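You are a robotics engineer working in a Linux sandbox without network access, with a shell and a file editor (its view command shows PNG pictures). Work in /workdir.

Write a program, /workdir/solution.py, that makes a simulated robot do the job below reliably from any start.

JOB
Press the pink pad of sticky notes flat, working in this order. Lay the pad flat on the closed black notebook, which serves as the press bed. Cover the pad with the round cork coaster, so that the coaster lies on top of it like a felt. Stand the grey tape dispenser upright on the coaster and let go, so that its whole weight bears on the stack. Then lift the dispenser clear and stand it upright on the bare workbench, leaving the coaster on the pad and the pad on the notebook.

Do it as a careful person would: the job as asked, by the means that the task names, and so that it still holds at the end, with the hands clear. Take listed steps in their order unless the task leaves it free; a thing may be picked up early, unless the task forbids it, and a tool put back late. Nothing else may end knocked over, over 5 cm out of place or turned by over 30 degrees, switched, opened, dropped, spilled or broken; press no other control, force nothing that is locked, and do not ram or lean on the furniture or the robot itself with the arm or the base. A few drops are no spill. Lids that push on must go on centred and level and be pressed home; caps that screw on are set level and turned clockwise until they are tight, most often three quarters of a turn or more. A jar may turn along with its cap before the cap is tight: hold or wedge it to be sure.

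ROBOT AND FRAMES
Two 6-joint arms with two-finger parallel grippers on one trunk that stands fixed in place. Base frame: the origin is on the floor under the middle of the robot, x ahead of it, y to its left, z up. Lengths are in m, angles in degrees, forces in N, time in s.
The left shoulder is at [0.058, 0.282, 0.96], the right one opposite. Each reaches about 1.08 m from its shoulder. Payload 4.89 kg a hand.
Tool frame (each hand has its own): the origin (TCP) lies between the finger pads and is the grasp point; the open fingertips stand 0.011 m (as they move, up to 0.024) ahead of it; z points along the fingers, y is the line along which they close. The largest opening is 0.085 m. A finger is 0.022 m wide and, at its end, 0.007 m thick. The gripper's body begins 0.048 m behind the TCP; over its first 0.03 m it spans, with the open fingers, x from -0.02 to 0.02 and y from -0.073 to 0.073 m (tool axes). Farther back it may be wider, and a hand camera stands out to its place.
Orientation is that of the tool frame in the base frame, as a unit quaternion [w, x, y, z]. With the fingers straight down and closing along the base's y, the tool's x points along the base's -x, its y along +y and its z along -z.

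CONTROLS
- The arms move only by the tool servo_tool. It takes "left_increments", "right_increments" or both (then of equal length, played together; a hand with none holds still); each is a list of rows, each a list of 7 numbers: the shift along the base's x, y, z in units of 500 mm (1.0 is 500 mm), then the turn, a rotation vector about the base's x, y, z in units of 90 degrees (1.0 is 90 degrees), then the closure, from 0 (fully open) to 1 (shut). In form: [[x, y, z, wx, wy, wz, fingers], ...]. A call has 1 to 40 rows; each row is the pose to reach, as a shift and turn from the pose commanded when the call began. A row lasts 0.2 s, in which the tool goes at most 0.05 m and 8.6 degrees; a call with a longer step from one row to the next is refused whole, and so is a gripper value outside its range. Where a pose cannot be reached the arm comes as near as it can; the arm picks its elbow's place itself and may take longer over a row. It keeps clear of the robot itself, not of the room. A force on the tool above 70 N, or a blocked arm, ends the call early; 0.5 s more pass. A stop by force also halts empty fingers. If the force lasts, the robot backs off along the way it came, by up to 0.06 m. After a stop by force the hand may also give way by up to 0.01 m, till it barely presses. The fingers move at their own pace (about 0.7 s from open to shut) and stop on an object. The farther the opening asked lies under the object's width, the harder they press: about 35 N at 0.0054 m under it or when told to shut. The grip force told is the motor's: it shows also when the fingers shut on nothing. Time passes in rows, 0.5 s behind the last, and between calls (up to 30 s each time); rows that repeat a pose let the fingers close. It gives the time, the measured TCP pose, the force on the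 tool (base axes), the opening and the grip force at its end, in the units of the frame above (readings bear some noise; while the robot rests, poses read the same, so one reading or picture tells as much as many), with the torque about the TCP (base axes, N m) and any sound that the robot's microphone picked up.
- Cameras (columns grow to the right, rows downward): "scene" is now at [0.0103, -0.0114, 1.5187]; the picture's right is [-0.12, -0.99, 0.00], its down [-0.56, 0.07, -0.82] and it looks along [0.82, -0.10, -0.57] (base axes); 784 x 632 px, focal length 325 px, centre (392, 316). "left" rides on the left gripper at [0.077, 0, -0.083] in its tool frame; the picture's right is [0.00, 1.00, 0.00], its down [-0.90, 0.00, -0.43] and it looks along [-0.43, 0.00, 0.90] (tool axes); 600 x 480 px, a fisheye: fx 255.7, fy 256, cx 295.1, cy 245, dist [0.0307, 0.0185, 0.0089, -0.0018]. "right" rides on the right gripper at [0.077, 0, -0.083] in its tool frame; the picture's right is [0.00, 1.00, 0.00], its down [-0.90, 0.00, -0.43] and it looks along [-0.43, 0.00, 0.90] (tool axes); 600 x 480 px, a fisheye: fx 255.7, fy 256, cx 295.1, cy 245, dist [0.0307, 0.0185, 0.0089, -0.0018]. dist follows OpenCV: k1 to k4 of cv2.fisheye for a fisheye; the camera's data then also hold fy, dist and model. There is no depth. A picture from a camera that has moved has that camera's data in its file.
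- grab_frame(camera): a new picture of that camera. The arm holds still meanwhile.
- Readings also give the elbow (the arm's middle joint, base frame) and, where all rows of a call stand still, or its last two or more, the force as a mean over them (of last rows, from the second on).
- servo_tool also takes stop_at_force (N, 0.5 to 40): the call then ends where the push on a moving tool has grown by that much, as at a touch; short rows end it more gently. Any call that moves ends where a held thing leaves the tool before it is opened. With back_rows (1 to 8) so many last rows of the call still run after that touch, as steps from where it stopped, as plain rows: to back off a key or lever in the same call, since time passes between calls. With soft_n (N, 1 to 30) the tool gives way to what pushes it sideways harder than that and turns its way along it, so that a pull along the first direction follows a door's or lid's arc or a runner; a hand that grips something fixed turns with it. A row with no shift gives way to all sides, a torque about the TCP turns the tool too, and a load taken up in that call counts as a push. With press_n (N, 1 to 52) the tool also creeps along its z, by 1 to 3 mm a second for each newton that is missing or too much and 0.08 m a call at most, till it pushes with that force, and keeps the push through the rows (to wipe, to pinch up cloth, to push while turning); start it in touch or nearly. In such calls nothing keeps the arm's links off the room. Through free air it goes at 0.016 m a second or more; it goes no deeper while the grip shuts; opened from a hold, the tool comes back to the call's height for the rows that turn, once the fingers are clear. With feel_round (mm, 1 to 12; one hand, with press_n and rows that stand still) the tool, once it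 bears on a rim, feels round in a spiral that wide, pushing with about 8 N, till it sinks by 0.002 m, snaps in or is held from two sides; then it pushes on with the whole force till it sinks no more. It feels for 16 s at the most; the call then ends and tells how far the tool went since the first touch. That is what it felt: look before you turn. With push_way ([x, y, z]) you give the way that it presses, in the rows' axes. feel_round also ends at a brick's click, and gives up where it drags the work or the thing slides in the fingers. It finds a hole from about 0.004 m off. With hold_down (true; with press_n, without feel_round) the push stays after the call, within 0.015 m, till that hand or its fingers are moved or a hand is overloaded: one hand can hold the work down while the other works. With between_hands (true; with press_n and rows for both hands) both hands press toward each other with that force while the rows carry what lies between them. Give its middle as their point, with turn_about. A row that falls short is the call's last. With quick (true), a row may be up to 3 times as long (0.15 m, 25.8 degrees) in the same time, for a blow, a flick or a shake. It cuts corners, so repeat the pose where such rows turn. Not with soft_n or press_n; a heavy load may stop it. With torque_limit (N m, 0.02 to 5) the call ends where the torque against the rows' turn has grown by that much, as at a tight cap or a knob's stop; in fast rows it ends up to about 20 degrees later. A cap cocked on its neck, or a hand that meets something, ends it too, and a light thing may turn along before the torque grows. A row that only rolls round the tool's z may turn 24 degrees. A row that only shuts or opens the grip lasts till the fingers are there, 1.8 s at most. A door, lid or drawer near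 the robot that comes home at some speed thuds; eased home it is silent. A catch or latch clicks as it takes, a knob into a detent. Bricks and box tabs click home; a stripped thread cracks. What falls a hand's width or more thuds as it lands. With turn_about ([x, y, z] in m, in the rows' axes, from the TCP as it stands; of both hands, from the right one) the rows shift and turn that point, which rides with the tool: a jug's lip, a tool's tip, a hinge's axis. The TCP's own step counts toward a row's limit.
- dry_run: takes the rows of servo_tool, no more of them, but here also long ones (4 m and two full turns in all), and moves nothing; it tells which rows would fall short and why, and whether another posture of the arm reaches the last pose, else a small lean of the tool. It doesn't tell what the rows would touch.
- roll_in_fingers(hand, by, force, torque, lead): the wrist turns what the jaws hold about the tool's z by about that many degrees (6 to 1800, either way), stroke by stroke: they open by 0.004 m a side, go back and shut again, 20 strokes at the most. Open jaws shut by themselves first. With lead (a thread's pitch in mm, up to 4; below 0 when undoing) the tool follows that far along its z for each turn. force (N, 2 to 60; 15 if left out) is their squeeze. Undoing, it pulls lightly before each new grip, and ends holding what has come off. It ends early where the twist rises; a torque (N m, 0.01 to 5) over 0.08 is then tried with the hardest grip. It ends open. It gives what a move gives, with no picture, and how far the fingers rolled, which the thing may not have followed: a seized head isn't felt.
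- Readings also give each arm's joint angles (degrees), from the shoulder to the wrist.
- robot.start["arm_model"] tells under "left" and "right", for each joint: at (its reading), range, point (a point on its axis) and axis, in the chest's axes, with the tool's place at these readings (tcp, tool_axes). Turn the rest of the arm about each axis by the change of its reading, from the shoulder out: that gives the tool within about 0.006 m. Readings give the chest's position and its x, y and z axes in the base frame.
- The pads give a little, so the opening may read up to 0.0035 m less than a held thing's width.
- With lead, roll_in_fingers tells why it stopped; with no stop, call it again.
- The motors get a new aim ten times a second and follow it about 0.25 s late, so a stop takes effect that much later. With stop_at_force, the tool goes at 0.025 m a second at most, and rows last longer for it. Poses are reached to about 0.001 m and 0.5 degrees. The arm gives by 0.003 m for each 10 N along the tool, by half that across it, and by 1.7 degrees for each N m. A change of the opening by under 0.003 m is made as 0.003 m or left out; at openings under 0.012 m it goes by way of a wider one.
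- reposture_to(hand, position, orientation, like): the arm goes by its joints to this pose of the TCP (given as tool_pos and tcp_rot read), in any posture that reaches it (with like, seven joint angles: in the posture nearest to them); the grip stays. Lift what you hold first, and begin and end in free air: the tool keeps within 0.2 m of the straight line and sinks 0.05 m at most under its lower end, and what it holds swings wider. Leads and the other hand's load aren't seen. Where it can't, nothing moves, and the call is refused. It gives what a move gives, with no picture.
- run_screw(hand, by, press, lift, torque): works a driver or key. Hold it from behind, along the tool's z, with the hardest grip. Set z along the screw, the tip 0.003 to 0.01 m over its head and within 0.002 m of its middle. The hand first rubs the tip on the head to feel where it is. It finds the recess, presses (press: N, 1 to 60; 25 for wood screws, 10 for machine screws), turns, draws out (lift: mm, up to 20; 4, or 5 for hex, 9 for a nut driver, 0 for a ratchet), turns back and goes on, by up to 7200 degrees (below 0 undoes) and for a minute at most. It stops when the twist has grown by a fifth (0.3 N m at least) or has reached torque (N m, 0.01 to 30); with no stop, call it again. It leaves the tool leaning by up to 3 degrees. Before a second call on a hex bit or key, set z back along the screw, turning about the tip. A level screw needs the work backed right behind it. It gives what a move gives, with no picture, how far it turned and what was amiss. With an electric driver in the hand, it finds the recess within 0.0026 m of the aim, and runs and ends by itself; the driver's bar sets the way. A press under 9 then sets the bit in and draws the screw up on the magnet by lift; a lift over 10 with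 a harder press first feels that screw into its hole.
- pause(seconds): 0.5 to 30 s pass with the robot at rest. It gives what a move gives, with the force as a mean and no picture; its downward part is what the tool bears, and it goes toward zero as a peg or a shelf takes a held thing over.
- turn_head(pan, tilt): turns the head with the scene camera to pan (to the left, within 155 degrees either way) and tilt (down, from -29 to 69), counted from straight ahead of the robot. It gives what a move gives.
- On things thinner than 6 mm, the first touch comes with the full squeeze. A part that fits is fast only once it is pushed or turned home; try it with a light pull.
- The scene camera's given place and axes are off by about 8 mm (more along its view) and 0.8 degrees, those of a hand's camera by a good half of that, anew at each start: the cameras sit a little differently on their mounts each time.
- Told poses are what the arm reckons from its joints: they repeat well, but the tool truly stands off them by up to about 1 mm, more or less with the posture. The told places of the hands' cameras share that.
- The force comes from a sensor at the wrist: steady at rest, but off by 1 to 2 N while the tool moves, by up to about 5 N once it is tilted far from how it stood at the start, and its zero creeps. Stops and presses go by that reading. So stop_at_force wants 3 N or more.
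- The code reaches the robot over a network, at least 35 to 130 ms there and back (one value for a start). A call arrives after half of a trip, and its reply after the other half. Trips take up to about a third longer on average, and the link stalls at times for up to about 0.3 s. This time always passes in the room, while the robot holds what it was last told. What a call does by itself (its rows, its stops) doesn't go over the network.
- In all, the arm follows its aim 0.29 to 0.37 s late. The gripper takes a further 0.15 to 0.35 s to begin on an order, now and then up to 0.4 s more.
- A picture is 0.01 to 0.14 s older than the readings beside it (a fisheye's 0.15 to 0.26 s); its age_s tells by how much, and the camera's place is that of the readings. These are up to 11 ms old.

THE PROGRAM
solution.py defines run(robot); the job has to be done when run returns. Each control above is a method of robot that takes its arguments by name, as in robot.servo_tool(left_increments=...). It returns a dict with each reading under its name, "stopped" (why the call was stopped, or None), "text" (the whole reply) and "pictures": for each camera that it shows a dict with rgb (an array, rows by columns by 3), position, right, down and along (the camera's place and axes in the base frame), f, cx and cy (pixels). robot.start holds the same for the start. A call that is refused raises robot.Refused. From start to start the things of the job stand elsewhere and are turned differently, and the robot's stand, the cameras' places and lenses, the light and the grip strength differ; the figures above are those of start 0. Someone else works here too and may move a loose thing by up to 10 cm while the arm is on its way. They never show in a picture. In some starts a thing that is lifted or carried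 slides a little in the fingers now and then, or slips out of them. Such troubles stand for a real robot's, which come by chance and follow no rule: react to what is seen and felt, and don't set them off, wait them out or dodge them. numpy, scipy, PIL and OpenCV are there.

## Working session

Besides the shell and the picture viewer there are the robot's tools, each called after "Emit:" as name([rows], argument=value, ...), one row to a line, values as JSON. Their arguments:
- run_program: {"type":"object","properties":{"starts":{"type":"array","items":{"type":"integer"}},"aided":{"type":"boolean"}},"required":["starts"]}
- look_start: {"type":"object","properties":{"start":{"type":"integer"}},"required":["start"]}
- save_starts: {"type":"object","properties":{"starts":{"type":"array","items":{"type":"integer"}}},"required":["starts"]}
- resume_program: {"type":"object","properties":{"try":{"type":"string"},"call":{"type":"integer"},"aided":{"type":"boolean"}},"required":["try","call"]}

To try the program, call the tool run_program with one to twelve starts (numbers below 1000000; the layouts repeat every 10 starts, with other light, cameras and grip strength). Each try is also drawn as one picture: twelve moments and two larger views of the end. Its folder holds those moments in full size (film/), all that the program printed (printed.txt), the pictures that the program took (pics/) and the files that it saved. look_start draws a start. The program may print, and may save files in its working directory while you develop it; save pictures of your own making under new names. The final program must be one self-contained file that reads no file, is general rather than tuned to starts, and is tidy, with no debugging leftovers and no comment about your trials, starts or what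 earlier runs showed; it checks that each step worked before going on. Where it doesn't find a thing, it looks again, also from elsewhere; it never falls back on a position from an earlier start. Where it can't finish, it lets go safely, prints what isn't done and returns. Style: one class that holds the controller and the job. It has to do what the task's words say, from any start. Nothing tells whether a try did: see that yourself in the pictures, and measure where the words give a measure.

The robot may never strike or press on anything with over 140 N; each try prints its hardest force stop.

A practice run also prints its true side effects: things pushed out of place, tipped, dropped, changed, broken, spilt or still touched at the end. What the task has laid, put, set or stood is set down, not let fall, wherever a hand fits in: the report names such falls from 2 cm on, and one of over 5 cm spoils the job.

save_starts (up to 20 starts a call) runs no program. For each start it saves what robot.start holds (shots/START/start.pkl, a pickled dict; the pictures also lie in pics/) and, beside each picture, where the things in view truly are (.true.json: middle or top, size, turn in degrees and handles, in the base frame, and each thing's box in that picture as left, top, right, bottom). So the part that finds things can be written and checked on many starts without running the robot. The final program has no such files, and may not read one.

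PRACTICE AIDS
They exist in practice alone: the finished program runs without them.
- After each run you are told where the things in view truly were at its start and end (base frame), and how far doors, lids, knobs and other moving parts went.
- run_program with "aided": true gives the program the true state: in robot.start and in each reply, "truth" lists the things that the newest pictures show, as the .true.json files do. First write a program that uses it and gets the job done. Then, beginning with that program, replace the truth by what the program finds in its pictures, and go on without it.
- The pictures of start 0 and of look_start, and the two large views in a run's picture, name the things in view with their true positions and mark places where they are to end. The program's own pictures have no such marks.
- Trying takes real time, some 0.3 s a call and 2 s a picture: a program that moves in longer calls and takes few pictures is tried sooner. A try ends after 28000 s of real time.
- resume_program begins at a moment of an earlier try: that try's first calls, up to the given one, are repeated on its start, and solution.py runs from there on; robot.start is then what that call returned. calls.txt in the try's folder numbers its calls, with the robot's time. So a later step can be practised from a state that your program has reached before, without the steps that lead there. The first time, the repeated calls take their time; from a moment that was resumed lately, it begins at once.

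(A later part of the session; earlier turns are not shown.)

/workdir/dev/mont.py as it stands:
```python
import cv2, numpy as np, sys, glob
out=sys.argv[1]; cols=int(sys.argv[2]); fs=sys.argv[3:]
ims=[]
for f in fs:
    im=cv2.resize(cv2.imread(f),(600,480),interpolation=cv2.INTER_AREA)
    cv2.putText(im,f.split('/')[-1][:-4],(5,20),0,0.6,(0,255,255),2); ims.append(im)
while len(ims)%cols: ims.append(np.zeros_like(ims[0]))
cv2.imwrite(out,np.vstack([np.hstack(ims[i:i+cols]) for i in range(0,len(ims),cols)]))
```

View /workdir/dev/a.png

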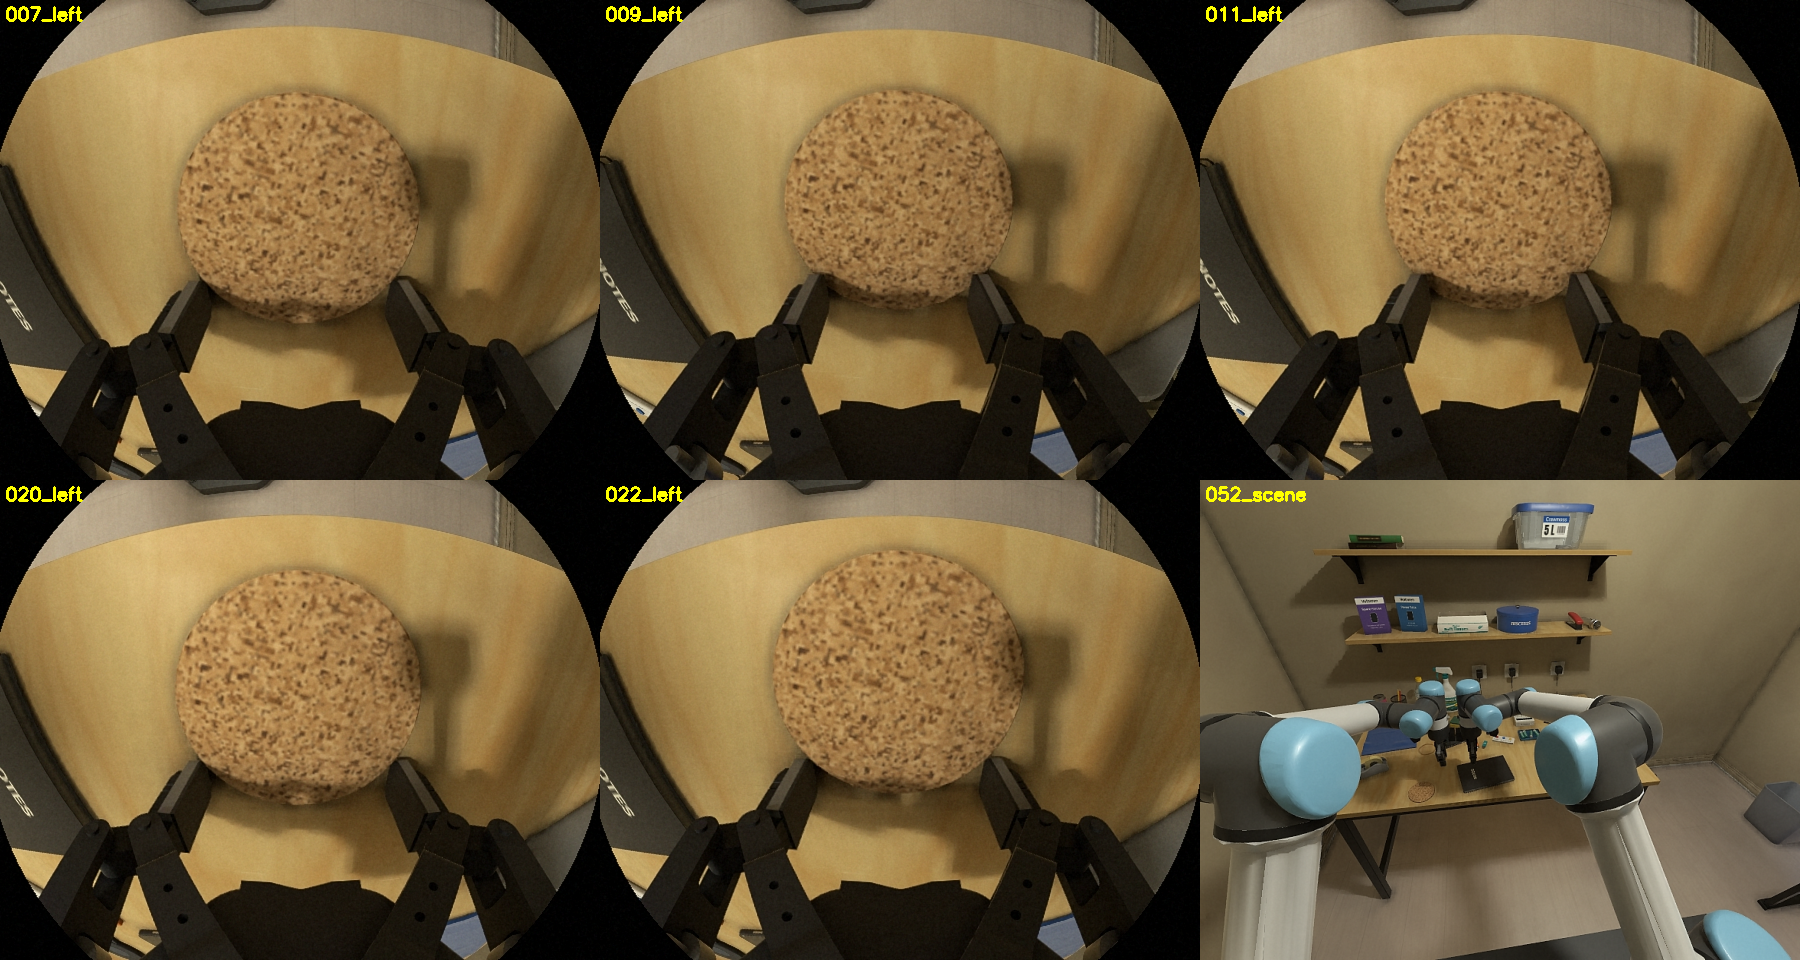

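View /workdir/runs/003_start0/film.png

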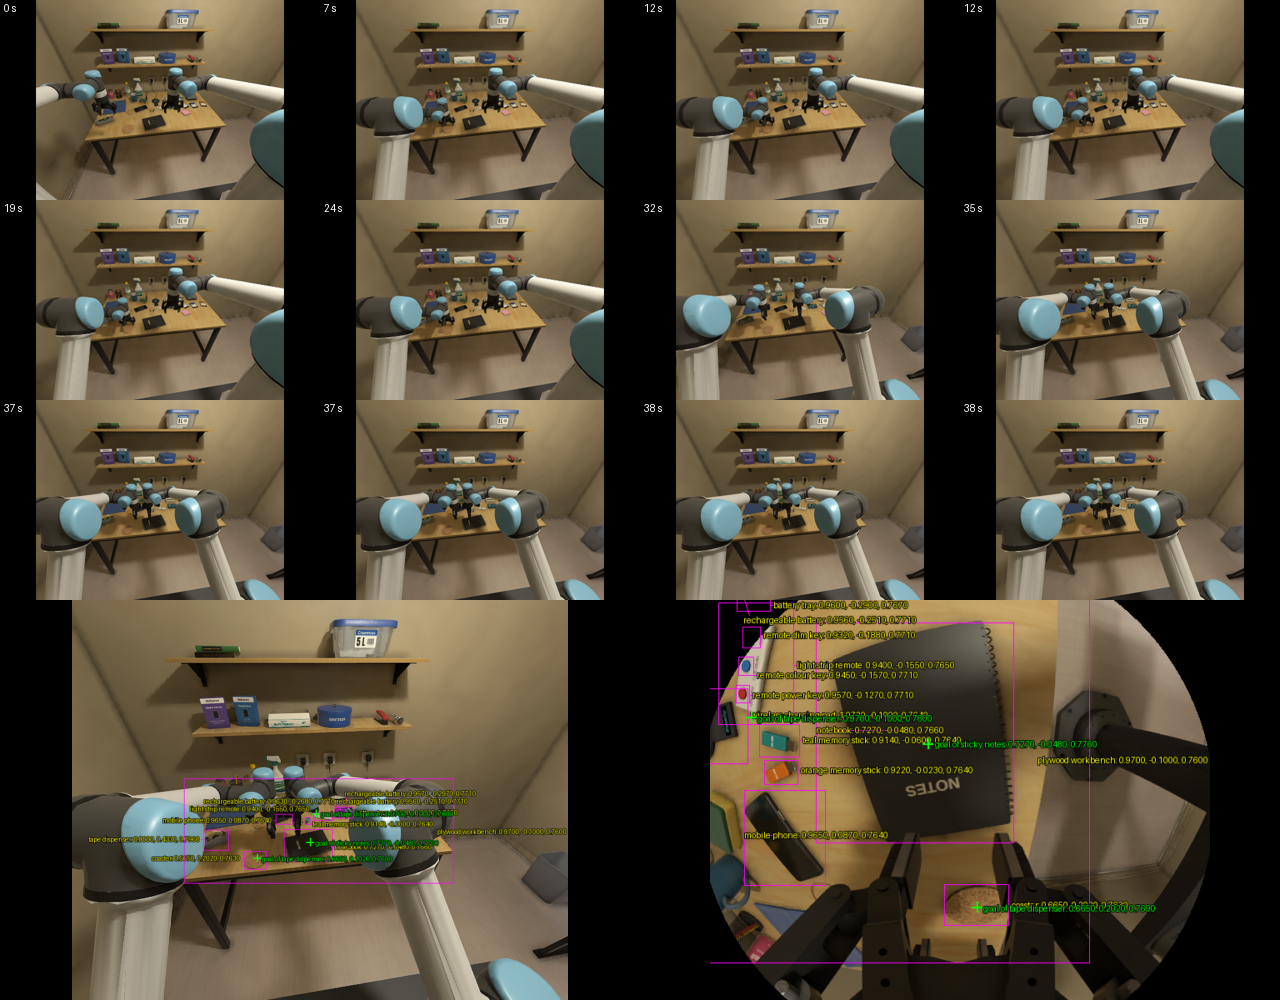

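```bash
cd /workdir; cat > dev/base.py <<'E'
import numpy as np, cv2, pickle
from scipy.spatial.transform import Rotation as Rot

def down(yaw, lean=0.0):
    return Rot.from_euler('z', yaw, degrees=True) * Rot.from_euler('y', 180+lean, degrees=True)
def tip(w):
    return 0.011+np.sqrt(0.05715**2-(0.0376-(0.085-w)/2)**2)-0.043

class B:
    def __init__(s, robot):
        s.r=robot; s.last=robot.start; s.cl={h:max(0,1-robot.start[h+'_width']/0.085) for h in ('left','right')}; s.n=0
        s.truth={}
        s.note(robot.start)
        s.cmd={h:(s.pos(h),s.rot(h)) for h in s.cl}
    def note(s,r):
        s.last=r
        for x in r.get('truth') or []: s.truth[x['name']]=x
        return r
    def pos(s,h): return np.array(s.last[h+'_tool_pos'])
    def rot(s,h):
        w,x,y,z=s.last[h+'_tcp_rot']; return Rot.from_quat([x,y,z,w])
    def rows(s,h,p,R,n,cl):
        dp=np.array(p)-s.cmd[h][0]; dr=(R*s.cmd[h][1].inv()).as_rotvec(degrees=True)
        return [list(dp*k/n/0.5)+list(dr*k/n/90)+[cl] for k in range(1,n+1)]
    def go(s,tg,step=0.04,hold=0,**kw):
        n=1
        T={}
        for h,(p,R,cl) in tg.items():
            p=s.cmd[h][0] if p is None else np.array(p,float); R=s.cmd[h][1] if R is None else R
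            if cl is not None: s.cl[h]=cl
            T[h]=(p,R)
            n=max(n,int(np.ceil(np.linalg.norm(p-s.cmd[h][0])/step)),int(np.ceil(np.degrees((R*s.cmd[h][1].inv()).magnitude())/8)))
        n=min(n,40-hold)
        a={}
        for h,(p,R) in T.items():
            rows=s.rows(h,p,R,n,s.cl[h]); rows+= [rows[-1]]*hold
            a[h+'_increments']=[[float(v) for v in r] for r in rows]
        r=s.note(s.r.servo_tool(**a,**kw))
        for h in tg:
            if r['stopped'] or 'press_n' in kw:
                p0=s.cmd[h][0]; d=T[h][0]-p0
                f=(s.pos(h)-p0)@d/max(d@d,1e-12)
                s.cmd[h]=(p0+f*d if 'press_n' not in kw else s.pos(h),T[h][1])
            else: s.cmd[h]=T[h]
            print(f"{r['clock']:.1f}",h,'aim',np.round(T[h][0],4),'at',r[h+'_tool_pos'],'F',r[h+'_ft_force'],'T',r[h+'_torque'],'w',r[h+'_width'],'g',r[h+'_grasp_force'],(r['stopped'] or '')[:200])
        ex=[l for l in r['text'].split('\n') if not l.startswith(('clock','left_','right_','chest','head','left joints','right joints','stopped'))]
        if ex: print('   >>',ex)
        return r
    def mv(s,h,p=None,R=None,cl=None,**kw): return s.go({h:(p,R,cl)},**kw)
    def pic(s,cam):
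        r=s.r.grab_frame(camera=cam)
        for x in r.get('truth') or []: s.truth[x['name']]=x
        return r
E
cat dev/base.py > solution.py; cat >> solution.py <<'E'

def run(robot):
    b=B(robot)
    p=b.truth['sticky notes']; nb=np.array(b.truth['notebook']['centre'])
    pc=np.array(p['centre']); yaw=(p['yaw']+45)%90-45
    b.mv('right',[pc[0],pc[1],0.80],down(yaw))
    b.mv('right',[pc[0],pc[1],0.76+tip(0.074)+0.0015],down(yaw),step=0.01)
    b.pic('right')
    b.mv('right',cl=1-0.073/0.085,hold=4)
    b.pic('right')
    b.mv('right',[pc[0],pc[1],0.81],step=0.01)
    b.mv('right',[nb[0],nb[1],0.81],down(0))
    b.pic('right')
    b.mv('right',[nb[0],nb[1],0.78],stop_at_force=3,step=0.003)
    b.mv('right',cl=0,hold=3)
    b.mv('right',[nb[0],nb[1],0.86])
    b.pic('right'); print(b.truth['sticky notes'])
    c=np.array(b.truth['coaster']['centre']); c[2]=0
    w=0.045; d=np.sqrt(0.05**2-(w/2)**2)+0.011
    a=20
    u=np.array([np.sin(np.radians(a)),np.cos(np.radians(a)),0]); Z=np.array([0,0,1.])
    RL=down(-90-a); RR=down(90-a); cl=1-w/0.085
    b.go({'left':(c+u*(d+0.008)+Z*0.86,RL,cl),'right':(c-u*(d+0.008)+Z*0.86,RR,cl)})
    b.pic('left'); b.pic('right')
    b.go({'left':(c+u*(d+0.008)+Z*0.792,RL,cl),'right':(c-u*(d+0.008)+Z*0.792,RR,cl)},step=0.02)
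    z={}
    for h,s in (('left',1),('right',-1)):
        b.mv(h,c+s*u*(d+0.008)+Z*0.775,stop_at_force=3,step=0.002)
        z[h]=b.pos(h)[2]+0.0012
        b.mv(h,c+s*u*(d+0.008)+Z*z[h])
    print(z,0.76+tip(w))
    def both(c,g,dz,**k): return b.go({'left':(c+u*g+Z*(z['left']+dz),None,None),'right':(c-u*g+Z*(z['right']+dz),None,None)},**k)
    for g in (0.003,0.001,0,-0.001,-0.002):
        both(c,d+g,0,step=0.002,hold=2)
    b.pic('left'); b.pic('right')
    g=d-0.002
    both(c,g,0.01,step=0.005,hold=2)
    both(c,g,0.036,step=0.01,hold=2)
    b.pic('left'); b.pic('right'); print(b.truth['coaster'])
    t=np.array(b.truth['sticky notes']['centre']); t[2]=0
    both((c+t)/2,g,0.036,step=0.015,hold=2)
    both(t,g,0.036,step=0.015,hold=2)
    b.pic('left'); b.pic('right'); print(b.truth['coaster'])
    both(t,g,0.018,step=0.002,stop_at_force=3)
    dz=b.cmd['left'][0][2]-z['left']
    both(t,d+0.008,dz,step=0.002)
    both(t,d+0.012,0.1,step=0.02)
    b.pic('left'); b.pic('right'); print(b.truth['coaster'],b.truth['sticky notes'])
E
```

```text
(no output)
```

Emit:
run_program(starts=[0], aided=true)

```text
start 0: the program ran to its end; ended at 52 s after 40 calls; force stops 0; side effects: none; picture: runs/004_start0/film.png
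truly, at the start (base frame, m): sticky notes middle [0.831, -0.413, 0.765], turned 109.0 degrees; notebook middle [0.727, -0.048, 0.766], turned 11.0 degrees; coaster middle [0.679, 0.202, 0.763], turned 73.0 degrees; tape dispenser middle [0.8, 0.433, 0.796], turned -67.0 degrees; plywood workbench top [0.97, -0.1, 0.76], turned 180.0 degrees
truly, at the end (base frame, m): sticky notes middle [0.727, -0.048, 0.778], turned 90.0 degrees; notebook middle [0.727, -0.048, 0.766], turned 11.0 degrees; coaster middle [0.741, 0.128, 0.763], turned 72.0 degrees; plywood workbench top [0.97, -0.1, 0.76], turned 180.0 degrees; orange memory stick middle [0.922, -0.023, 0.764], turned -76.0 degrees; teal memory stick middle [0.914, -0.06, 0.764], turned -108.0 degrees; mobile phone middle [0.965, 0.087, 0.764], turned -156.0 degrees; remote dim key middle [0.932, -0.188, 0.771], slid to -0.0 (shut 0.0, open 0.002); light strip remote middle [0.94, -0.155, 0.765], turned 180.0 degrees; remote colour key middle [0.945, -0.157, 0.771], slid to -0.0 (shut 0.0, open 0.002); remote power key middle [0.957, -0.127, 0.771], slid to -0.0 (shut 0.0, open 0.002); rechargeable battery middle [0.956, -0.251, 0.771], turned -176.0 degrees; rechargeable battery middle [0.963, -0.268, 0.771], turned -177.0 degrees; rechargeable battery middle [0.957, -0.297, 0.771], turned -12.0 degrees; battery tray middle [0.96, -0.29, 0.767], turned 180.0 degrees; rechargeable battery middle [0.964, -0.326, 0.771], turned -167.0 degrees
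truly, parts that move: copier power key slides from 0 (shut) to 2 (open) mm: -0 at the start, -0 to -0 on the way, -0 at the end; remote power key slides from 0 (shut) to 2 (open) mm: -0 at the start, -0 to -0 on the way, -0 at the end; remote colour key slides from 0 (shut) to 2 (open) mm: -0 at the start, -0 to -0 on the way, -0 at the end; remote dim key slides from 0 (shut) to 2 (open) mm: -0 at the start, -0 to -0 on the way, -0 at the end
0.02] w 0.0452 g 0.1 
37.9 right aim [0.6607 0.1516 0.7938] at [0.6606, 0.1505, 0.7934] F [-1.0, 0.5, 0.1] T [-0.05, -0.13, -0.01] w 0.0452 g 0.1 
39.7 left aim [0.6973 0.2524 0.8186] at [0.6974, 0.2524, 0.8182] F [-0.1, -0.2, -0.4] T [0.05, -0.02, -0.01] w 0.0452 g 0.0 
39.7 right aim [0.6607 0.1516 0.8198] at [0.6606, 0.151, 0.8199] F [-0.7, 0.6, -0.3] T [-0.07, -0.06, -0.02] w 0.0452 g 0.0 
{'name': 'coaster', 'centre': [0.741, 0.128, 0.763], 'size': [0.1, 0.1, 0.006], 'yaw': 72.0, 'tilt': 0, 'foot_top_z': [0.76, 0.766]}
42.8 left aim [0.7213 0.1274 0.8186] at [0.7214, 0.1274, 0.8185] F [0.3, 0.2, 0.0] T [-0.03, 0.04, 0.0] w 0.0452 g 0.1 
42.8 right aim [0.6847 0.0266 0.8198] at [0.6849, 0.0265, 0.8197] F [-1.0, 0.8, 0.5] T [-0.1, -0.13, -0.01] w 0.0452 g 0.1 
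45.7 left aim [0.7453 0.0024 0.8186] at [0.7449, 0.0022, 0.8186] F [0.0, 0.9, 0.1] T [-0.12, 0.01, 0.01] w 0.0452 g 0.0 
45.7 right aim [ 0.7087 -0.0984  0.8198] at [0.7088, -0.0988, 0.8198] F [-0.1, 1.0, 0.4] T [-0.14, 0.01, -0.01] w 0.0452 g 0.0 
{'name': 'coaster', 'centre': [0.741, 0.128, 0.763], 'size': [0.1, 0.1, 0.006], 'yaw': 72.0, 'tilt': 0, 'foot_top_z': [0.76, 0.766]}
48.6 left aim [0.7453 0.0024 0.8006] at [0.7454, 0.0023, 0.8041] F [0.1, 0.2, 0.9] T [-0.02, -0.01, 0.01] w 0.0452 g 0.7 stopped in row 10 (right hand): the force on the tool changed by as much as was asked; the commanded pose now lies on the row's line, as far along as the tool got
48.6 right aim [ 0.7087 -0.0984  0.8018] at [0.7087, -0.0986, 0.8052] F [0.1, 0.9, 1.1] T [-0.07, 0.05, 0.02] w 0.0452 g 0.3 stopped in row 10 (right hand): the force on the tool changed by as much as was asked; the commanded pose now lies on the row's line, as far along as the tool got
50.6 left aim [0.7488 0.0118 0.8041] at [0.7484, 0.012, 0.8041] F [0.3, -0.2, -0.3] T [0.03, 0.02, 0.02] w 0.0452 g 0.1 
50.6 right aim [ 0.7052 -0.1078  0.8053] at [0.7049, -0.1083, 0.8048] F [-0.3, 0.4, 0.6] T [-0.05, -0.02, 0.0] w 0.0452 g 0.1 
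52.1 left aim [0.7501 0.0156 0.8826] at [0.7505, 0.0158, 0.8823] F [-0.1, 0.0, -0.5] T [0.01, -0.02, 0.0] w 0.0452 g 0.1 
52.1 right aim [ 0.7039 -0.1116  0.8838] at [0.7038, -0.1121, 0.8836] F [-0.3, 0.0, -0.2] T [0.0, -0.02, 0.0] w 0.0452 g 0.0 
{'name': 'coaster', 'centre': [0.741, 0.128, 0.763], 'size': [0.1, 0.1, 0.006], 'yaw': 72.0, 'tilt': 0, 'foot_top_z': [0.76, 0.766]} {'name': 'sticky notes', 'centre': [0.727, -0.048, 0.778], 'size': [0.076, 0.076, 0.01], 'yaw': 90.0, 'tilt': 0, 'foot_top_z': [0.773, 0.783]}
```

```bash
cd /workdir; d=$(ls -d runs/* | tail -1); cat $d/printed.txt | cut -c1-300; ls $d/pics/*.png
```

```text
3.2 right aim [ 0.831 -0.413  0.8  ] at [0.8308, -0.4129, 0.7996] F [-0.2, 1.0, 0.2] T [-0.15, -0.03, 0.01] w 0.0853 g 0.0 
4.5 right aim [ 0.831  -0.413   0.7768] at [0.8311, -0.4133, 0.7772] F [-0.2, 0.4, 0.7] T [-0.06, -0.01, 0.01] w 0.0853 g 0.1 
6.9 right aim [ 0.831  -0.413   0.7768] at [0.831, -0.4133, 0.7773] F [-0.2, 0.5, 0.9] T [-0.06, -0.01, 0.0] w 0.0762 g 19.7 
8.6 right aim [ 0.831 -0.413  0.81 ] at [0.8307, -0.4132, 0.8099] F [-1.2, 0.7, -0.4] T [-0.09, -0.14, 0.0] w 0.0762 g 20.3 
11.3 right aim [ 0.727 -0.048  0.81 ] at [0.727, -0.0476, 0.8097] F [-0.1, 0.1, 0.0] T [0.02, 0.0, 0.01] w 0.0762 g 20.5 
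13.9 right aim [ 0.727 -0.048  0.78 ] at [0.7267, -0.0477, 0.7903] F [-0.4, 0.2, 1.3] T [0.04, -0.08, 0.02] w 0.0762 g 20.4 stopped in row 10 (right hand): the force on the tool changed by as much as was asked; the commanded pose now lies on the row's line, as far along as the tool got
15.8 right aim [ 0.727  -0.048   0.7903] at [0.7267, -0.0477, 0.7903] F [-0.5, -0.2, 0.6] T [0.03, -0.07, 0.02] w 0.0853 g 0.0 
17.0 right aim [ 0.727 -0.048  0.86 ] at [0.7272, -0.0477, 0.8603] F [0.0, 0.6, 0.2] T [-0.09, 0.01, 0.0] w 0.0853 g 0.1 
{'name': 'sticky notes', 'centre': [0.727, -0.048, 0.778], 'size': [0.076, 0.076, 0.01], 'yaw': 90.0, 'tilt': 0, 'foot_top_z': [0.773, 0.783]}
20.7 left aim [0.7008 0.2618 0.86  ] at [0.7004, 0.2619, 0.8599] F [0.3, 0.1, -0.2] T [-0.01, 0.03, 0.02] w 0.0452 g 0.0 
20.7 right aim [0.6572 0.1422 0.86  ] at [0.6569, 0.1426, 0.8591] F [-0.8, 0.6, 0.2] T [-0.09, -0.11, -0.01] w 0.0452 g 0.1 
22.4 left aim [0.7008 0.2618 0.792 ] at [0.7008, 0.2621, 0.792] F [-0.2, 0.0, 0.2] T [-0.01, -0.04, 0.01] w 0.0452 g 0.1 
22.4 right aim [0.6572 0.1422 0.792 ] at [0.6574, 0.142, 0.7916] F [-0.3, 0.4, 0.7] T [-0.04, -0.03, 0.0] w 0.0452 g 0.0 
24.6 left aim [0.7008 0.2618 0.775 ] at [0.7009, 0.2619, 0.7814] F [0.1, 0.4, 0.6] T [-0.04, 0.01, 0.01] w 0.0452 g 0.3 stopped in row 8 (left hand): the force on the tool changed by as much as was asked; the commanded pose now lies on the row's line, as far along as the tool got
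25.6 left aim [0.7008 0.2618 0.7826] at [0.7005, 0.2619, 0.7823] F [0.5, -0.1, 0.4] T [0.02, 0.08, 0.01] w 0.0452 g 0.0 
27.8 right aim [0.6572 0.1422 0.775 ] at [0.6573, 0.1417, 0.7826] F [-0.9, 0.4, 1.5] T [-0.02, -0.07, 0.0] w 0.0452 g 0.4 stopped in row 8 (right hand): the force on the tool changed by as much as was asked; the commanded pose now lies on the row's line, as far along as the tool got
28.7 right aim [0.6572 0.1422 0.7838] at [0.6573, 0.1417, 0.7837] F [-0.8, 0.7, 0.7] T [-0.07, -0.11, 0.0] w 0.0452 g 0.1 
{'left': np.float64(0.7826), 'right': np.float64(0.7837999999999999)} 0.7823724424685888
30.4 left aim [0.6991 0.2571 0.7826] at [0.6991, 0.2572, 0.7824] F [-0.3, 0.1, 0.0] T [0.0, -0.04, 0.01] w 0.0452 g 0.1 
30.4 right aim [0.6589 0.1469 0.7838] at [0.6592, 0.1468, 0.7837] F [-1.1, 0.1, 0.2] T [-0.01, -0.16, -0.01] w 0.0452 g 0.1 
32.0 left aim [0.6984 0.2552 0.7826] at [0.6981, 0.2553, 0.7827] F [0.5, 0.3, 0.3] T [-0.03, 0.06, 0.01] w 0.0452 g 0.0 
32.0 right aim [0.6596 0.1488 0.7838] at [0.6592, 0.1489, 0.7839] F [-0.5, 0.4, 0.3] T [-0.05, -0.07, 0.01] w 0.0452 g 0.1 
33.4 left aim [0.698  0.2543 0.7826] at [0.6977, 0.2543, 0.7824] F [0.1, 0.0, 0.0] T [0.01, 0.01, 0.0] w 0.0452 g 0.0 
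33.4 right aim [0.66   0.1497 0.7838] at [0.6592, 0.1489, 0.784] F [-0.7, 0.2, 0.4] T [-0.02, -0.1, 0.01] w 0.0452 g 0.0 
34.7 left aim [0.6977 0.2534 0.7826] at [0.6975, 0.2535, 0.7824] F [0.2, 0.3, 0.0] T [-0.02, 0.02, 0.0] w 0.0452 g 0.1 
34.7 right aim [0.6603 0.1506 0.7838] at [0.6605, 0.15, 0.7837] F [-0.3, 0.3, -0.2] T [-0.05, -0.03, 0.0] w 0.0452 g 0.1 
36.0 left aim [0.6973 0.2524 0.7826] at [0.6978, 0.2523, 0.7824] F [0.1, 0.6, -0.3] T [-0.08, 0.0, -0.01] w 0.0452 g 0.0 
36.0 right aim [0.6607 0.1516 0.7838] at [0.6607, 0.1506, 0.7837] F [-0.4, 0.2, 0.1] T [-0.03, -0.06, 0.0] w 0.0452 g 0.1 
37.9 left aim [0.6973 0.2524 0.7926] at [0.6975, 0.2526, 0.7923] F [0.3, 0.1, -0.3] T [0.0, 0.03, -0.02] w 0.0452 g 0.1 
37.9 right aim [0.6607 0.1516 0.7938] at [0.6606, 0.1505, 0.7934] F [-1.0, 0.5, 0.1] T [-0.05, -0.13, -0.01] w 0.0452 g 0.1 
39.7 left aim [0.6973 0.2524 0.8186] at [0.6974, 0.2524, 0.8182] F [-0.1, -0.2, -0.4] T [0.05, -0.02, -0.01] w 0.0452 g 0.0 
39.7 right aim [0.6607 0.1516 0.8198] at [0.6606, 0.151, 0.8199] F [-0.7, 0.6, -0.3] T [-0.07, -0.06, -0.02] w 0.0452 g 0.0 
{'name': 'coaster', 'centre': [0.741, 0.128, 0.763], 'size': [0.1, 0.1, 0.006], 'yaw': 72.0, 'tilt': 0, 'foot_top_z': [0.76, 0.766]}
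42.8 left aim [0.7213 0.1274 0.8186] at [0.7214, 0.1274, 0.8185] F [0.3, 0.2, 0.0] T [-0.03, 0.04, 0.0] w 0.0452 g 0.1 
42.8 right aim [0.6847 0.0266 0.8198] at [0.6849, 0.0265, 0.8197] F [-1.0, 0.8, 0.5] T [-0.1, -0.13, -0.01] w 0.0452 g 0.1 
45.7 left aim [0.7453 0.0024 0.8186] at [0.7449, 0.0022, 0.8186] F [0.0, 0.9, 0.1] T [-0.12, 0.01, 0.01] w 0.0452 g 0.0 
45.7 right aim [ 0.7087 -0.0984  0.8198] at [0.7088, -0.0988, 0.8198] F [-0.1, 1.0, 0.4] T [-0.14, 0.01, -0.01] w 0.0452 g 0.0 
{'name': 'coaster', 'centre': [0.741, 0.128, 0.763], 'size': [0.1, 0.1, 0.006], 'yaw': 72.0, 'tilt': 0, 'foot_top_z': [0.76, 0.766]}
48.6 left aim [0.7453 0.0024 0.8006] at [0.7454, 0.0023, 0.8041] F [0.1, 0.2, 0.9] T [-0.02, -0.01, 0.01] w 0.0452 g 0.7 stopped in row 10 (right hand): the force on the tool changed by as much as was asked; the commanded pose now lies on the row's line, as far along as the tool got
48.6 right aim [ 0.7087 -0.0984  0.8018] at [0.7087, -0.0986, 0.8052] F [0.1, 0.9, 1.1] T [-0.07, 0.05, 0.02] w 0.0452 g 0.3 stopped in row 10 (right hand): the force on the tool changed by as much as was asked; the commanded pose now lies on the row's line, as far along as the tool got
50.6 left aim [0.7488 0.0118 0.8041] at [0.7484, 0.012, 0.8041] F [0.3, -0.2, -0.3] T [0.03, 0.02, 0.02] w 0.0452 g 0.1 
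50.6 right aim [ 0.7052 -0.1078  0.8053] at [0.7049, -0.1083, 0.8048] F [-0.3, 0.4, 0.6] T [-0.05, -0.02, 0.0] w 0.0452 g 0.1 
52.1 left aim [0.7501 0.0156 0.8826] at [0.7505, 0.0158, 0.8823] F [-0.1, 0.0, -0.5] T [0.01, -0.02, 0.0] w 0.0452 g 0.1 
52.1 right aim [ 0.7039 -0.1116  0.8838] at [0.7038, -0.1121, 0.8836] F [-0.3, 0.0, -0.2] T [0.0, -0.02, 0.0] w 0.0452 g 0.0 
{'name': 'coaster', 'centre': [0.741, 0.128, 0.763], 'size': [0.1, 0.1, 0.006], 'yaw': 72.0, 'tilt': 0, 'foot_top_z': [0.76, 0.766]} {'name': 'sticky notes', 'centre': [0.727, -0.048, 0.778], 'size': [0.076, 0.076, 0.01], 'yaw': 90.0, 'tilt': 0, 'foot_top_z': [0.773, 0.783]}
runs/004_start0/pics/000_left.png
runs/004_start0/pics/000_right.png
runs/004_start0/pics/000_scene.png
runs/004_start0/pics/003_right.png
runs/004_start0/pics/006_right.png
runs/004_start0/pics/009_right.png
runs/004_start0/pics/014_right.png
runs/004_start0/pics/017_left.png
runs/004_start0/pics/018_right.png
runs/004_start0/pics/031_left.png
runs/004_start0/pics/032_right.png
runs/004_start0/pics/036_left.png
runs/004_start0/pics/037_right.png
runs/004_start0/pics/041_left.png
runs/004_start0/pics/042_right.png
runs/004_start0/pics/047_left.png
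runs/004_start0/pics/048_right.png
```

```bash
cd /workdir; P=runs/004_start0/pics; python3 dev/mont.py dev/a.png 3 $P/003_right.png $P/006_right.png $P/009_right.png $P/014_right.png $P/017_left.png $P/018_right.png $P/031_left.png $P/032_right.png $P/041_left.png
```

```text
(no output)
```

View /workdir/dev/a.png

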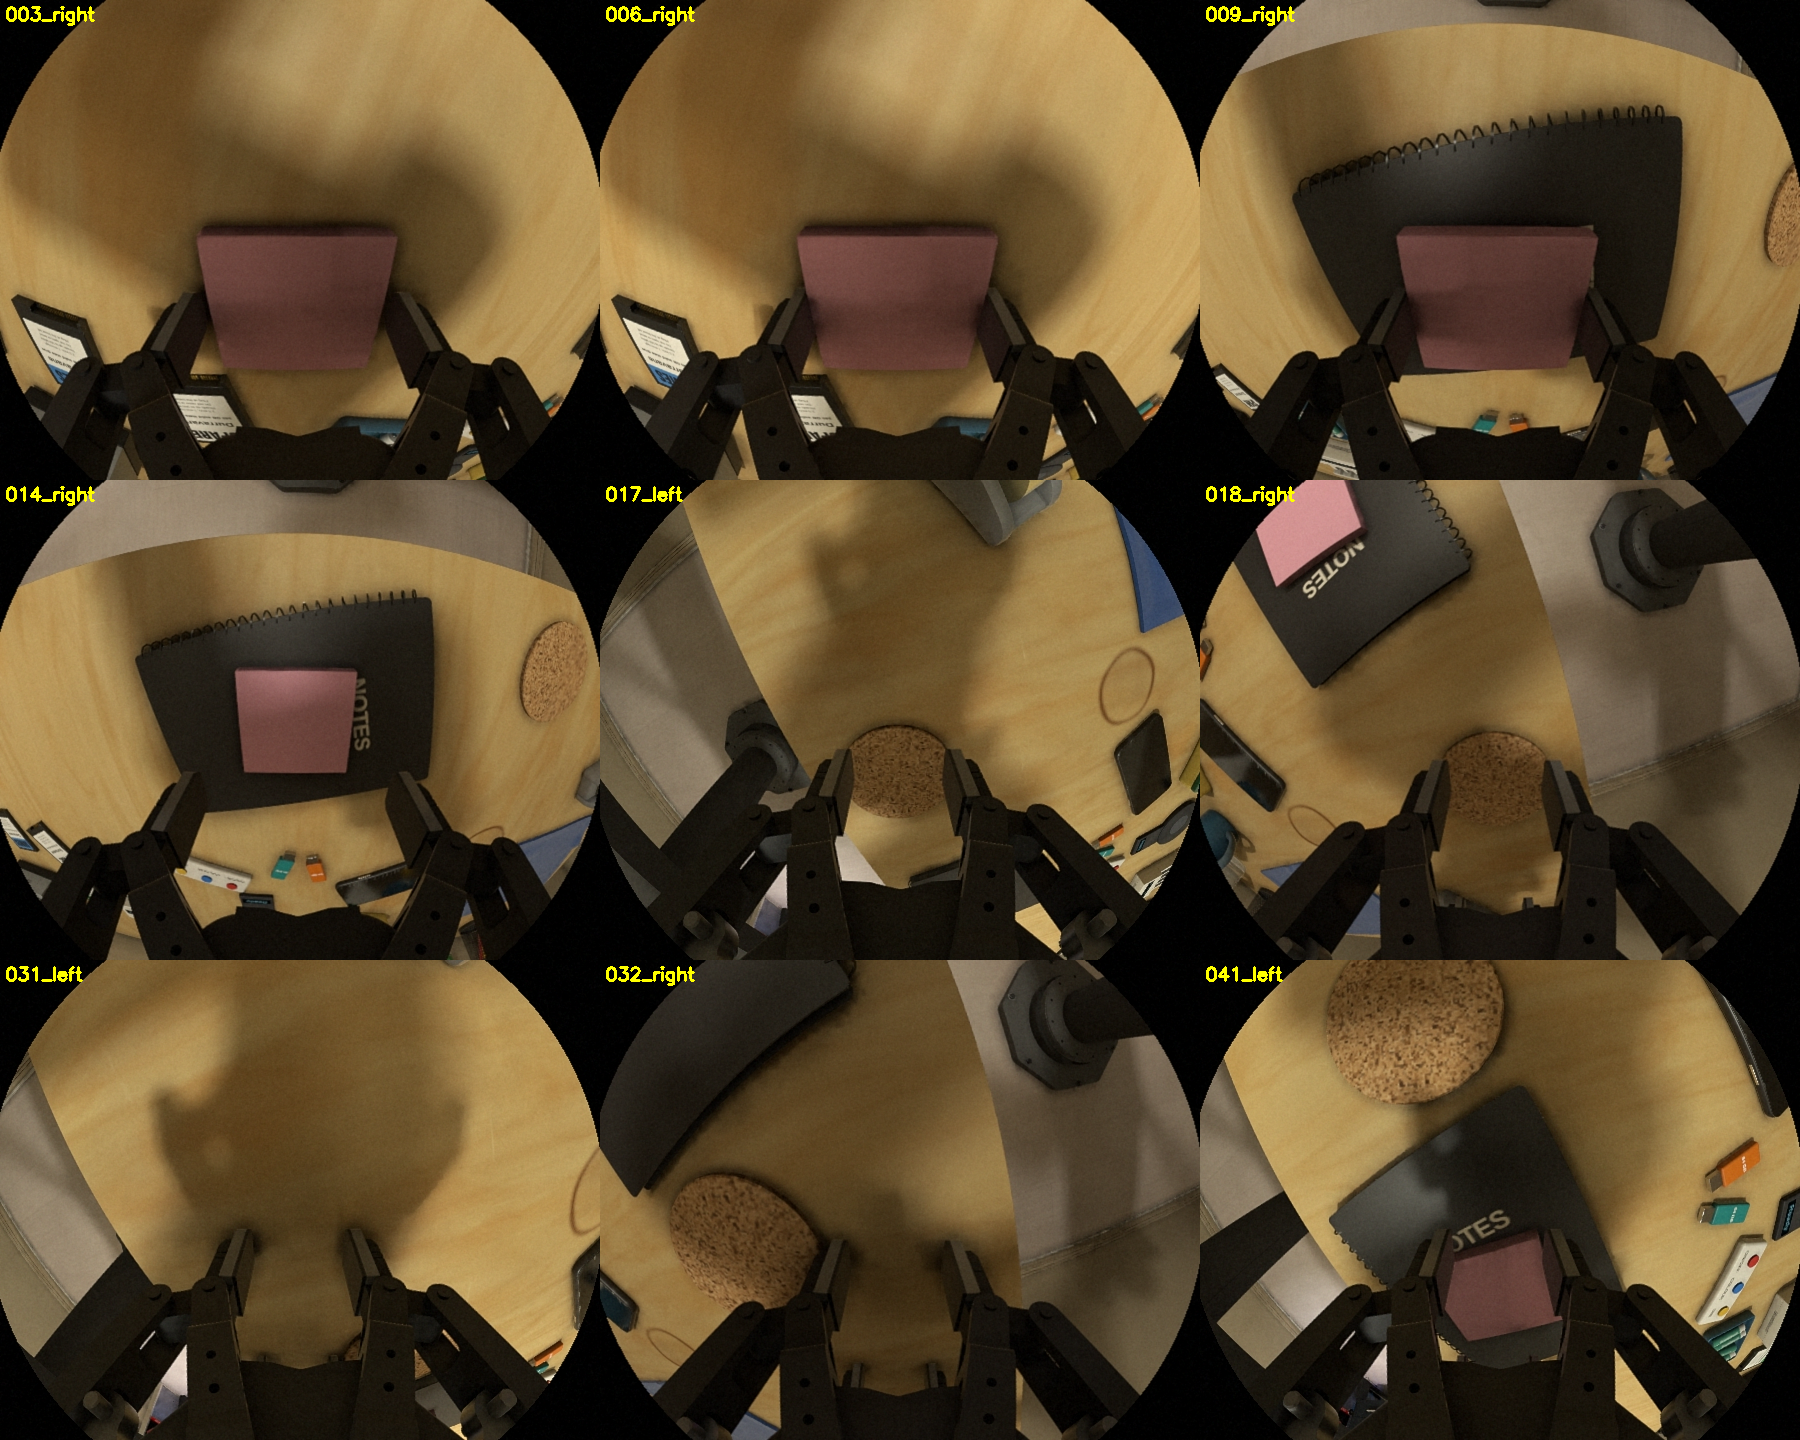

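```bash
cd /workdir; cat dev/base.py > solution.py; cat >> solution.py <<'E'

def run(robot):
    b=B(robot)
    b.go({'left':([0.75,0.2,0.88],None,None),'right':([0.72,0.05,0.88],None,None)})
    b.pic('left');b.pic('right')
    c=np.array(b.truth['coaster']['centre']); c[2]=0
    w=0.045; d=np.sqrt(0.05**2-(w/2)**2)+0.011
    a=35
    u=np.array([np.sin(np.radians(a)),np.cos(np.radians(a)),0]); Z=np.array([0,0,1.])
    RL=down(-90-a); RR=down(90-a); cl=1-w/0.085
    b.go({'left':(c+u*(d+0.006)+Z*0.86,RL,cl),'right':(c-u*(d+0.006)+Z*0.86,RR,cl)})
    b.go({'left':(c+u*(d+0.006)+Z*0.80,RL,cl),'right':(c-u*(d+0.006)+Z*0.80,RR,cl)},step=0.02)
    b.pic('left'); b.pic('right'); print(b.truth['coaster'])
    z={}
    for h,s in (('left',1),('right',-1)):
        b.mv(h,c+s*u*(d+0.006)+Z*0.775,stop_at_force=3,step=0.002)
        z[h]=b.pos(h)[2]+0.0012
        b.mv(h,c+s*u*(d+0.006)+Z*z[h])
    print(z,0.76+tip(w))
    def both(c,g,dz,**k): return b.go({'left':(c+u*g+Z*(z['left']+dz),None,None),'right':(c-u*g+Z*(z['right']+dz),None,None)},**k)
    for g in (0.003,0.001,0,-0.001,-0.002):
        both(c,d+g,0,step=0.002,hold=2)
    b.pic('left'); b.pic('right')
    g=d-0.002
    both(c,g,0.01,step=0.005,hold=2)
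    both(c,g,0.036,step=0.01,hold=2)
    b.pic('left'); b.pic('right'); print(b.truth['coaster'])
    t=np.array(b.truth['sticky notes']['centre']); t[2]=0
    both((c+t)/2,g,0.036,step=0.015,hold=2)
    both(t,g,0.036,step=0.015,hold=2)
    b.pic('left'); b.pic('right'); print(b.truth['coaster'])
    both(t,g,0.018,step=0.002,stop_at_force=3)
    dz=b.cmd['left'][0][2]-z['left']
    both(t,d+0.008,dz,step=0.002)
    both(t,d+0.012,0.1,step=0.02)
    b.pic('left'); b.pic('right'); print(b.truth['coaster'],b.truth['sticky notes'])
E
```

```text
(no output)
```

Emit:
resume_program(try="004_start0", call=38, aided=true)

```text
start 0: the program ran to its end; ended at 86 s after 31 calls; force stops 0; side effects: none; picture: runs/005_start0/film.png
truly, at the start (base frame, m): sticky notes middle [0.831, -0.413, 0.765], turned 109.0 degrees; notebook middle [0.727, -0.048, 0.766], turned 11.0 degrees; coaster middle [0.679, 0.202, 0.763], turned 73.0 degrees; tape dispenser middle [0.8, 0.433, 0.796], turned -67.0 degrees; plywood workbench top [0.97, -0.1, 0.76], turned 180.0 degrees
truly, at the end (base frame, m): sticky notes middle [0.727, -0.048, 0.778], turned 90.0 degrees; notebook middle [0.727, -0.048, 0.766], turned 11.0 degrees; coaster middle [0.74, 0.127, 0.763], turned 72.0 degrees; tape dispenser middle [0.8, 0.433, 0.796], turned -67.0 degrees; plywood workbench top [0.97, -0.1, 0.76], turned 180.0 degrees; orange memory stick middle [0.922, -0.023, 0.764], turned -76.0 degrees; teal memory stick middle [0.914, -0.06, 0.764], turned -108.0 degrees; mobile phone middle [0.965, 0.087, 0.764], turned -156.0 degrees; remote power key middle [0.957, -0.127, 0.771], slid to -0.0 (shut 0.0, open 0.002); light strip remote middle [0.94, -0.155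, 0.765], turned 180.0 degrees; remote colour key middle [0.945, -0.157, 0.771], slid to -0.0 (shut 0.0, open 0.002); remote dim key middle [0.932, -0.188, 0.771], slid to -0.0 (shut 0.0, open 0.002); rechargeable battery middle [0.956, -0.251, 0.771], turned -176.0 degrees; rechargeable battery middle [0.963, -0.268, 0.771], turned -177.0 degrees; rechargeable battery middle [0.957, -0.297, 0.771], turned -12.0 degrees; sponge middle [1.1, 0.055, 0.776]
truly, parts that move: copier power key slides from 0 (shut) to 2 (open) mm: -0 at the start, -0 to -0 on the way, -0 at the end; remote power key slides from 0 (shut) to 2 (open) mm: -0 at the start, -0 to -0 on the way, -0 at the end; remote colour key slides from 0 (shut) to 2 (open) mm: -0 at the start, -0 to -0 on the way, -0 at the end; remote dim key slides from 0 (shut) to 2 (open) mm: -0 at the start, -0 to -0 on the way, -0 at the end
19 0.7826] at [0.7718, 0.172, 0.7825] F [0.0, 0.6, 0.2] T [-0.07, 0.01, 0.02] w 0.0452 g 0.0 
70.3 right aim [0.7102 0.0841 0.7966] at [0.7107, 0.0844, 0.7965] F [-0.3, 0.1, 0.4] T [-0.02, -0.04, 0.0] w 0.0452 g 0.0 
72.2 left aim [0.7718 0.1719 0.7926] at [0.7714, 0.1723, 0.7923] F [-0.6, 0.1, 0.1] T [-0.01, -0.1, -0.01] w 0.0452 g 0.1 
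72.2 right aim [0.7102 0.0841 0.8066] at [0.7106, 0.0844, 0.806] F [-0.5, 0.5, 0.0] T [-0.08, -0.04, -0.01] w 0.0452 g 0.1 
74.0 left aim [0.7718 0.1719 0.8186] at [0.7715, 0.1721, 0.8185] F [-0.4, 0.2, -0.2] T [-0.03, -0.07, 0.0] w 0.0452 g 0.1 
74.0 right aim [0.7102 0.0841 0.8326] at [0.7105, 0.0841, 0.8323] F [-0.6, -0.1, 0.6] T [0.03, -0.07, -0.03] w 0.0452 g 0.1 
{'name': 'coaster', 'centre': [0.74, 0.127, 0.763], 'size': [0.1, 0.1, 0.006], 'yaw': 72.0, 'tilt': 0, 'foot_top_z': [0.76, 0.766]}
76.5 left aim [0.7648 0.0839 0.8186] at [0.7646, 0.084, 0.8186] F [-0.2, 0.4, 0.0] T [-0.04, -0.04, 0.0] w 0.0452 g 0.1 
76.5 right aim [ 0.7032 -0.0039  0.8326] at [0.7033, -0.0039, 0.8321] F [0.0, 0.7, 0.8] T [-0.1, 0.02, -0.01] w 0.0452 g 0.0 
78.8 left aim [ 0.7578 -0.0041  0.8186] at [0.7573, -0.0042, 0.8184] F [0.1, 0.2, -0.1] T [-0.03, 0.0, 0.0] w 0.0452 g 0.0 
78.8 right aim [ 0.6962 -0.0919  0.8326] at [0.6966, -0.092, 0.8324] F [-0.1, 0.9, 0.6] T [-0.12, 0.01, 0.0] w 0.0452 g 0.1 
{'name': 'coaster', 'centre': [0.74, 0.127, 0.763], 'size': [0.1, 0.1, 0.006], 'yaw': 72.0, 'tilt': 0, 'foot_top_z': [0.76, 0.766]}
81.8 left aim [ 0.7578 -0.0041  0.8006] at [0.7573, -0.0044, 0.8007] F [0.1, 0.6, 0.2] T [-0.09, 0.0, 0.03] w 0.0452 g 0.1 
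81.8 right aim [ 0.6962 -0.0919  0.8146] at [0.6967, -0.0916, 0.8144] F [-0.6, 0.2, 0.6] T [-0.02, -0.06, 0.01] w 0.0452 g 0.0 
83.7 left aim [0.7635 0.0041 0.8006] at [0.7632, 0.0038, 0.8003] F [-0.4, 0.0, -0.1] T [-0.02, -0.09, 0.01] w 0.0452 g 0.1 
83.7 right aim [ 0.6905 -0.1001  0.8146] at [0.6909, -0.1002, 0.8148] F [-0.2, 0.8, 0.3] T [-0.11, 0.01, 0.0] w 0.0452 g 0.1 
85.5 left aim [0.7658 0.0074 0.8826] at [0.7654, 0.0072, 0.882] F [-0.5, -0.2, -0.6] T [0.04, -0.09, -0.01] w 0.0452 g 0.1 
85.5 right aim [ 0.6882 -0.1034  0.8966] at [0.6887, -0.1038, 0.8962] F [-0.2, 0.8, 0.2] T [-0.11, -0.01, 0.0] w 0.0452 g 0.0 
{'name': 'coaster', 'centre': [0.74, 0.127, 0.763], 'size': [0.1, 0.1, 0.006], 'yaw': 72.0, 'tilt': 0, 'foot_top_z': [0.76, 0.766]} {'name': 'sticky notes', 'centre': [0.727, -0.048, 0.778], 'size': [0.076, 0.076, 0.01], 'yaw': 90.0, 'tilt': 0, 'foot_top_z': [0.773, 0.783]}
```

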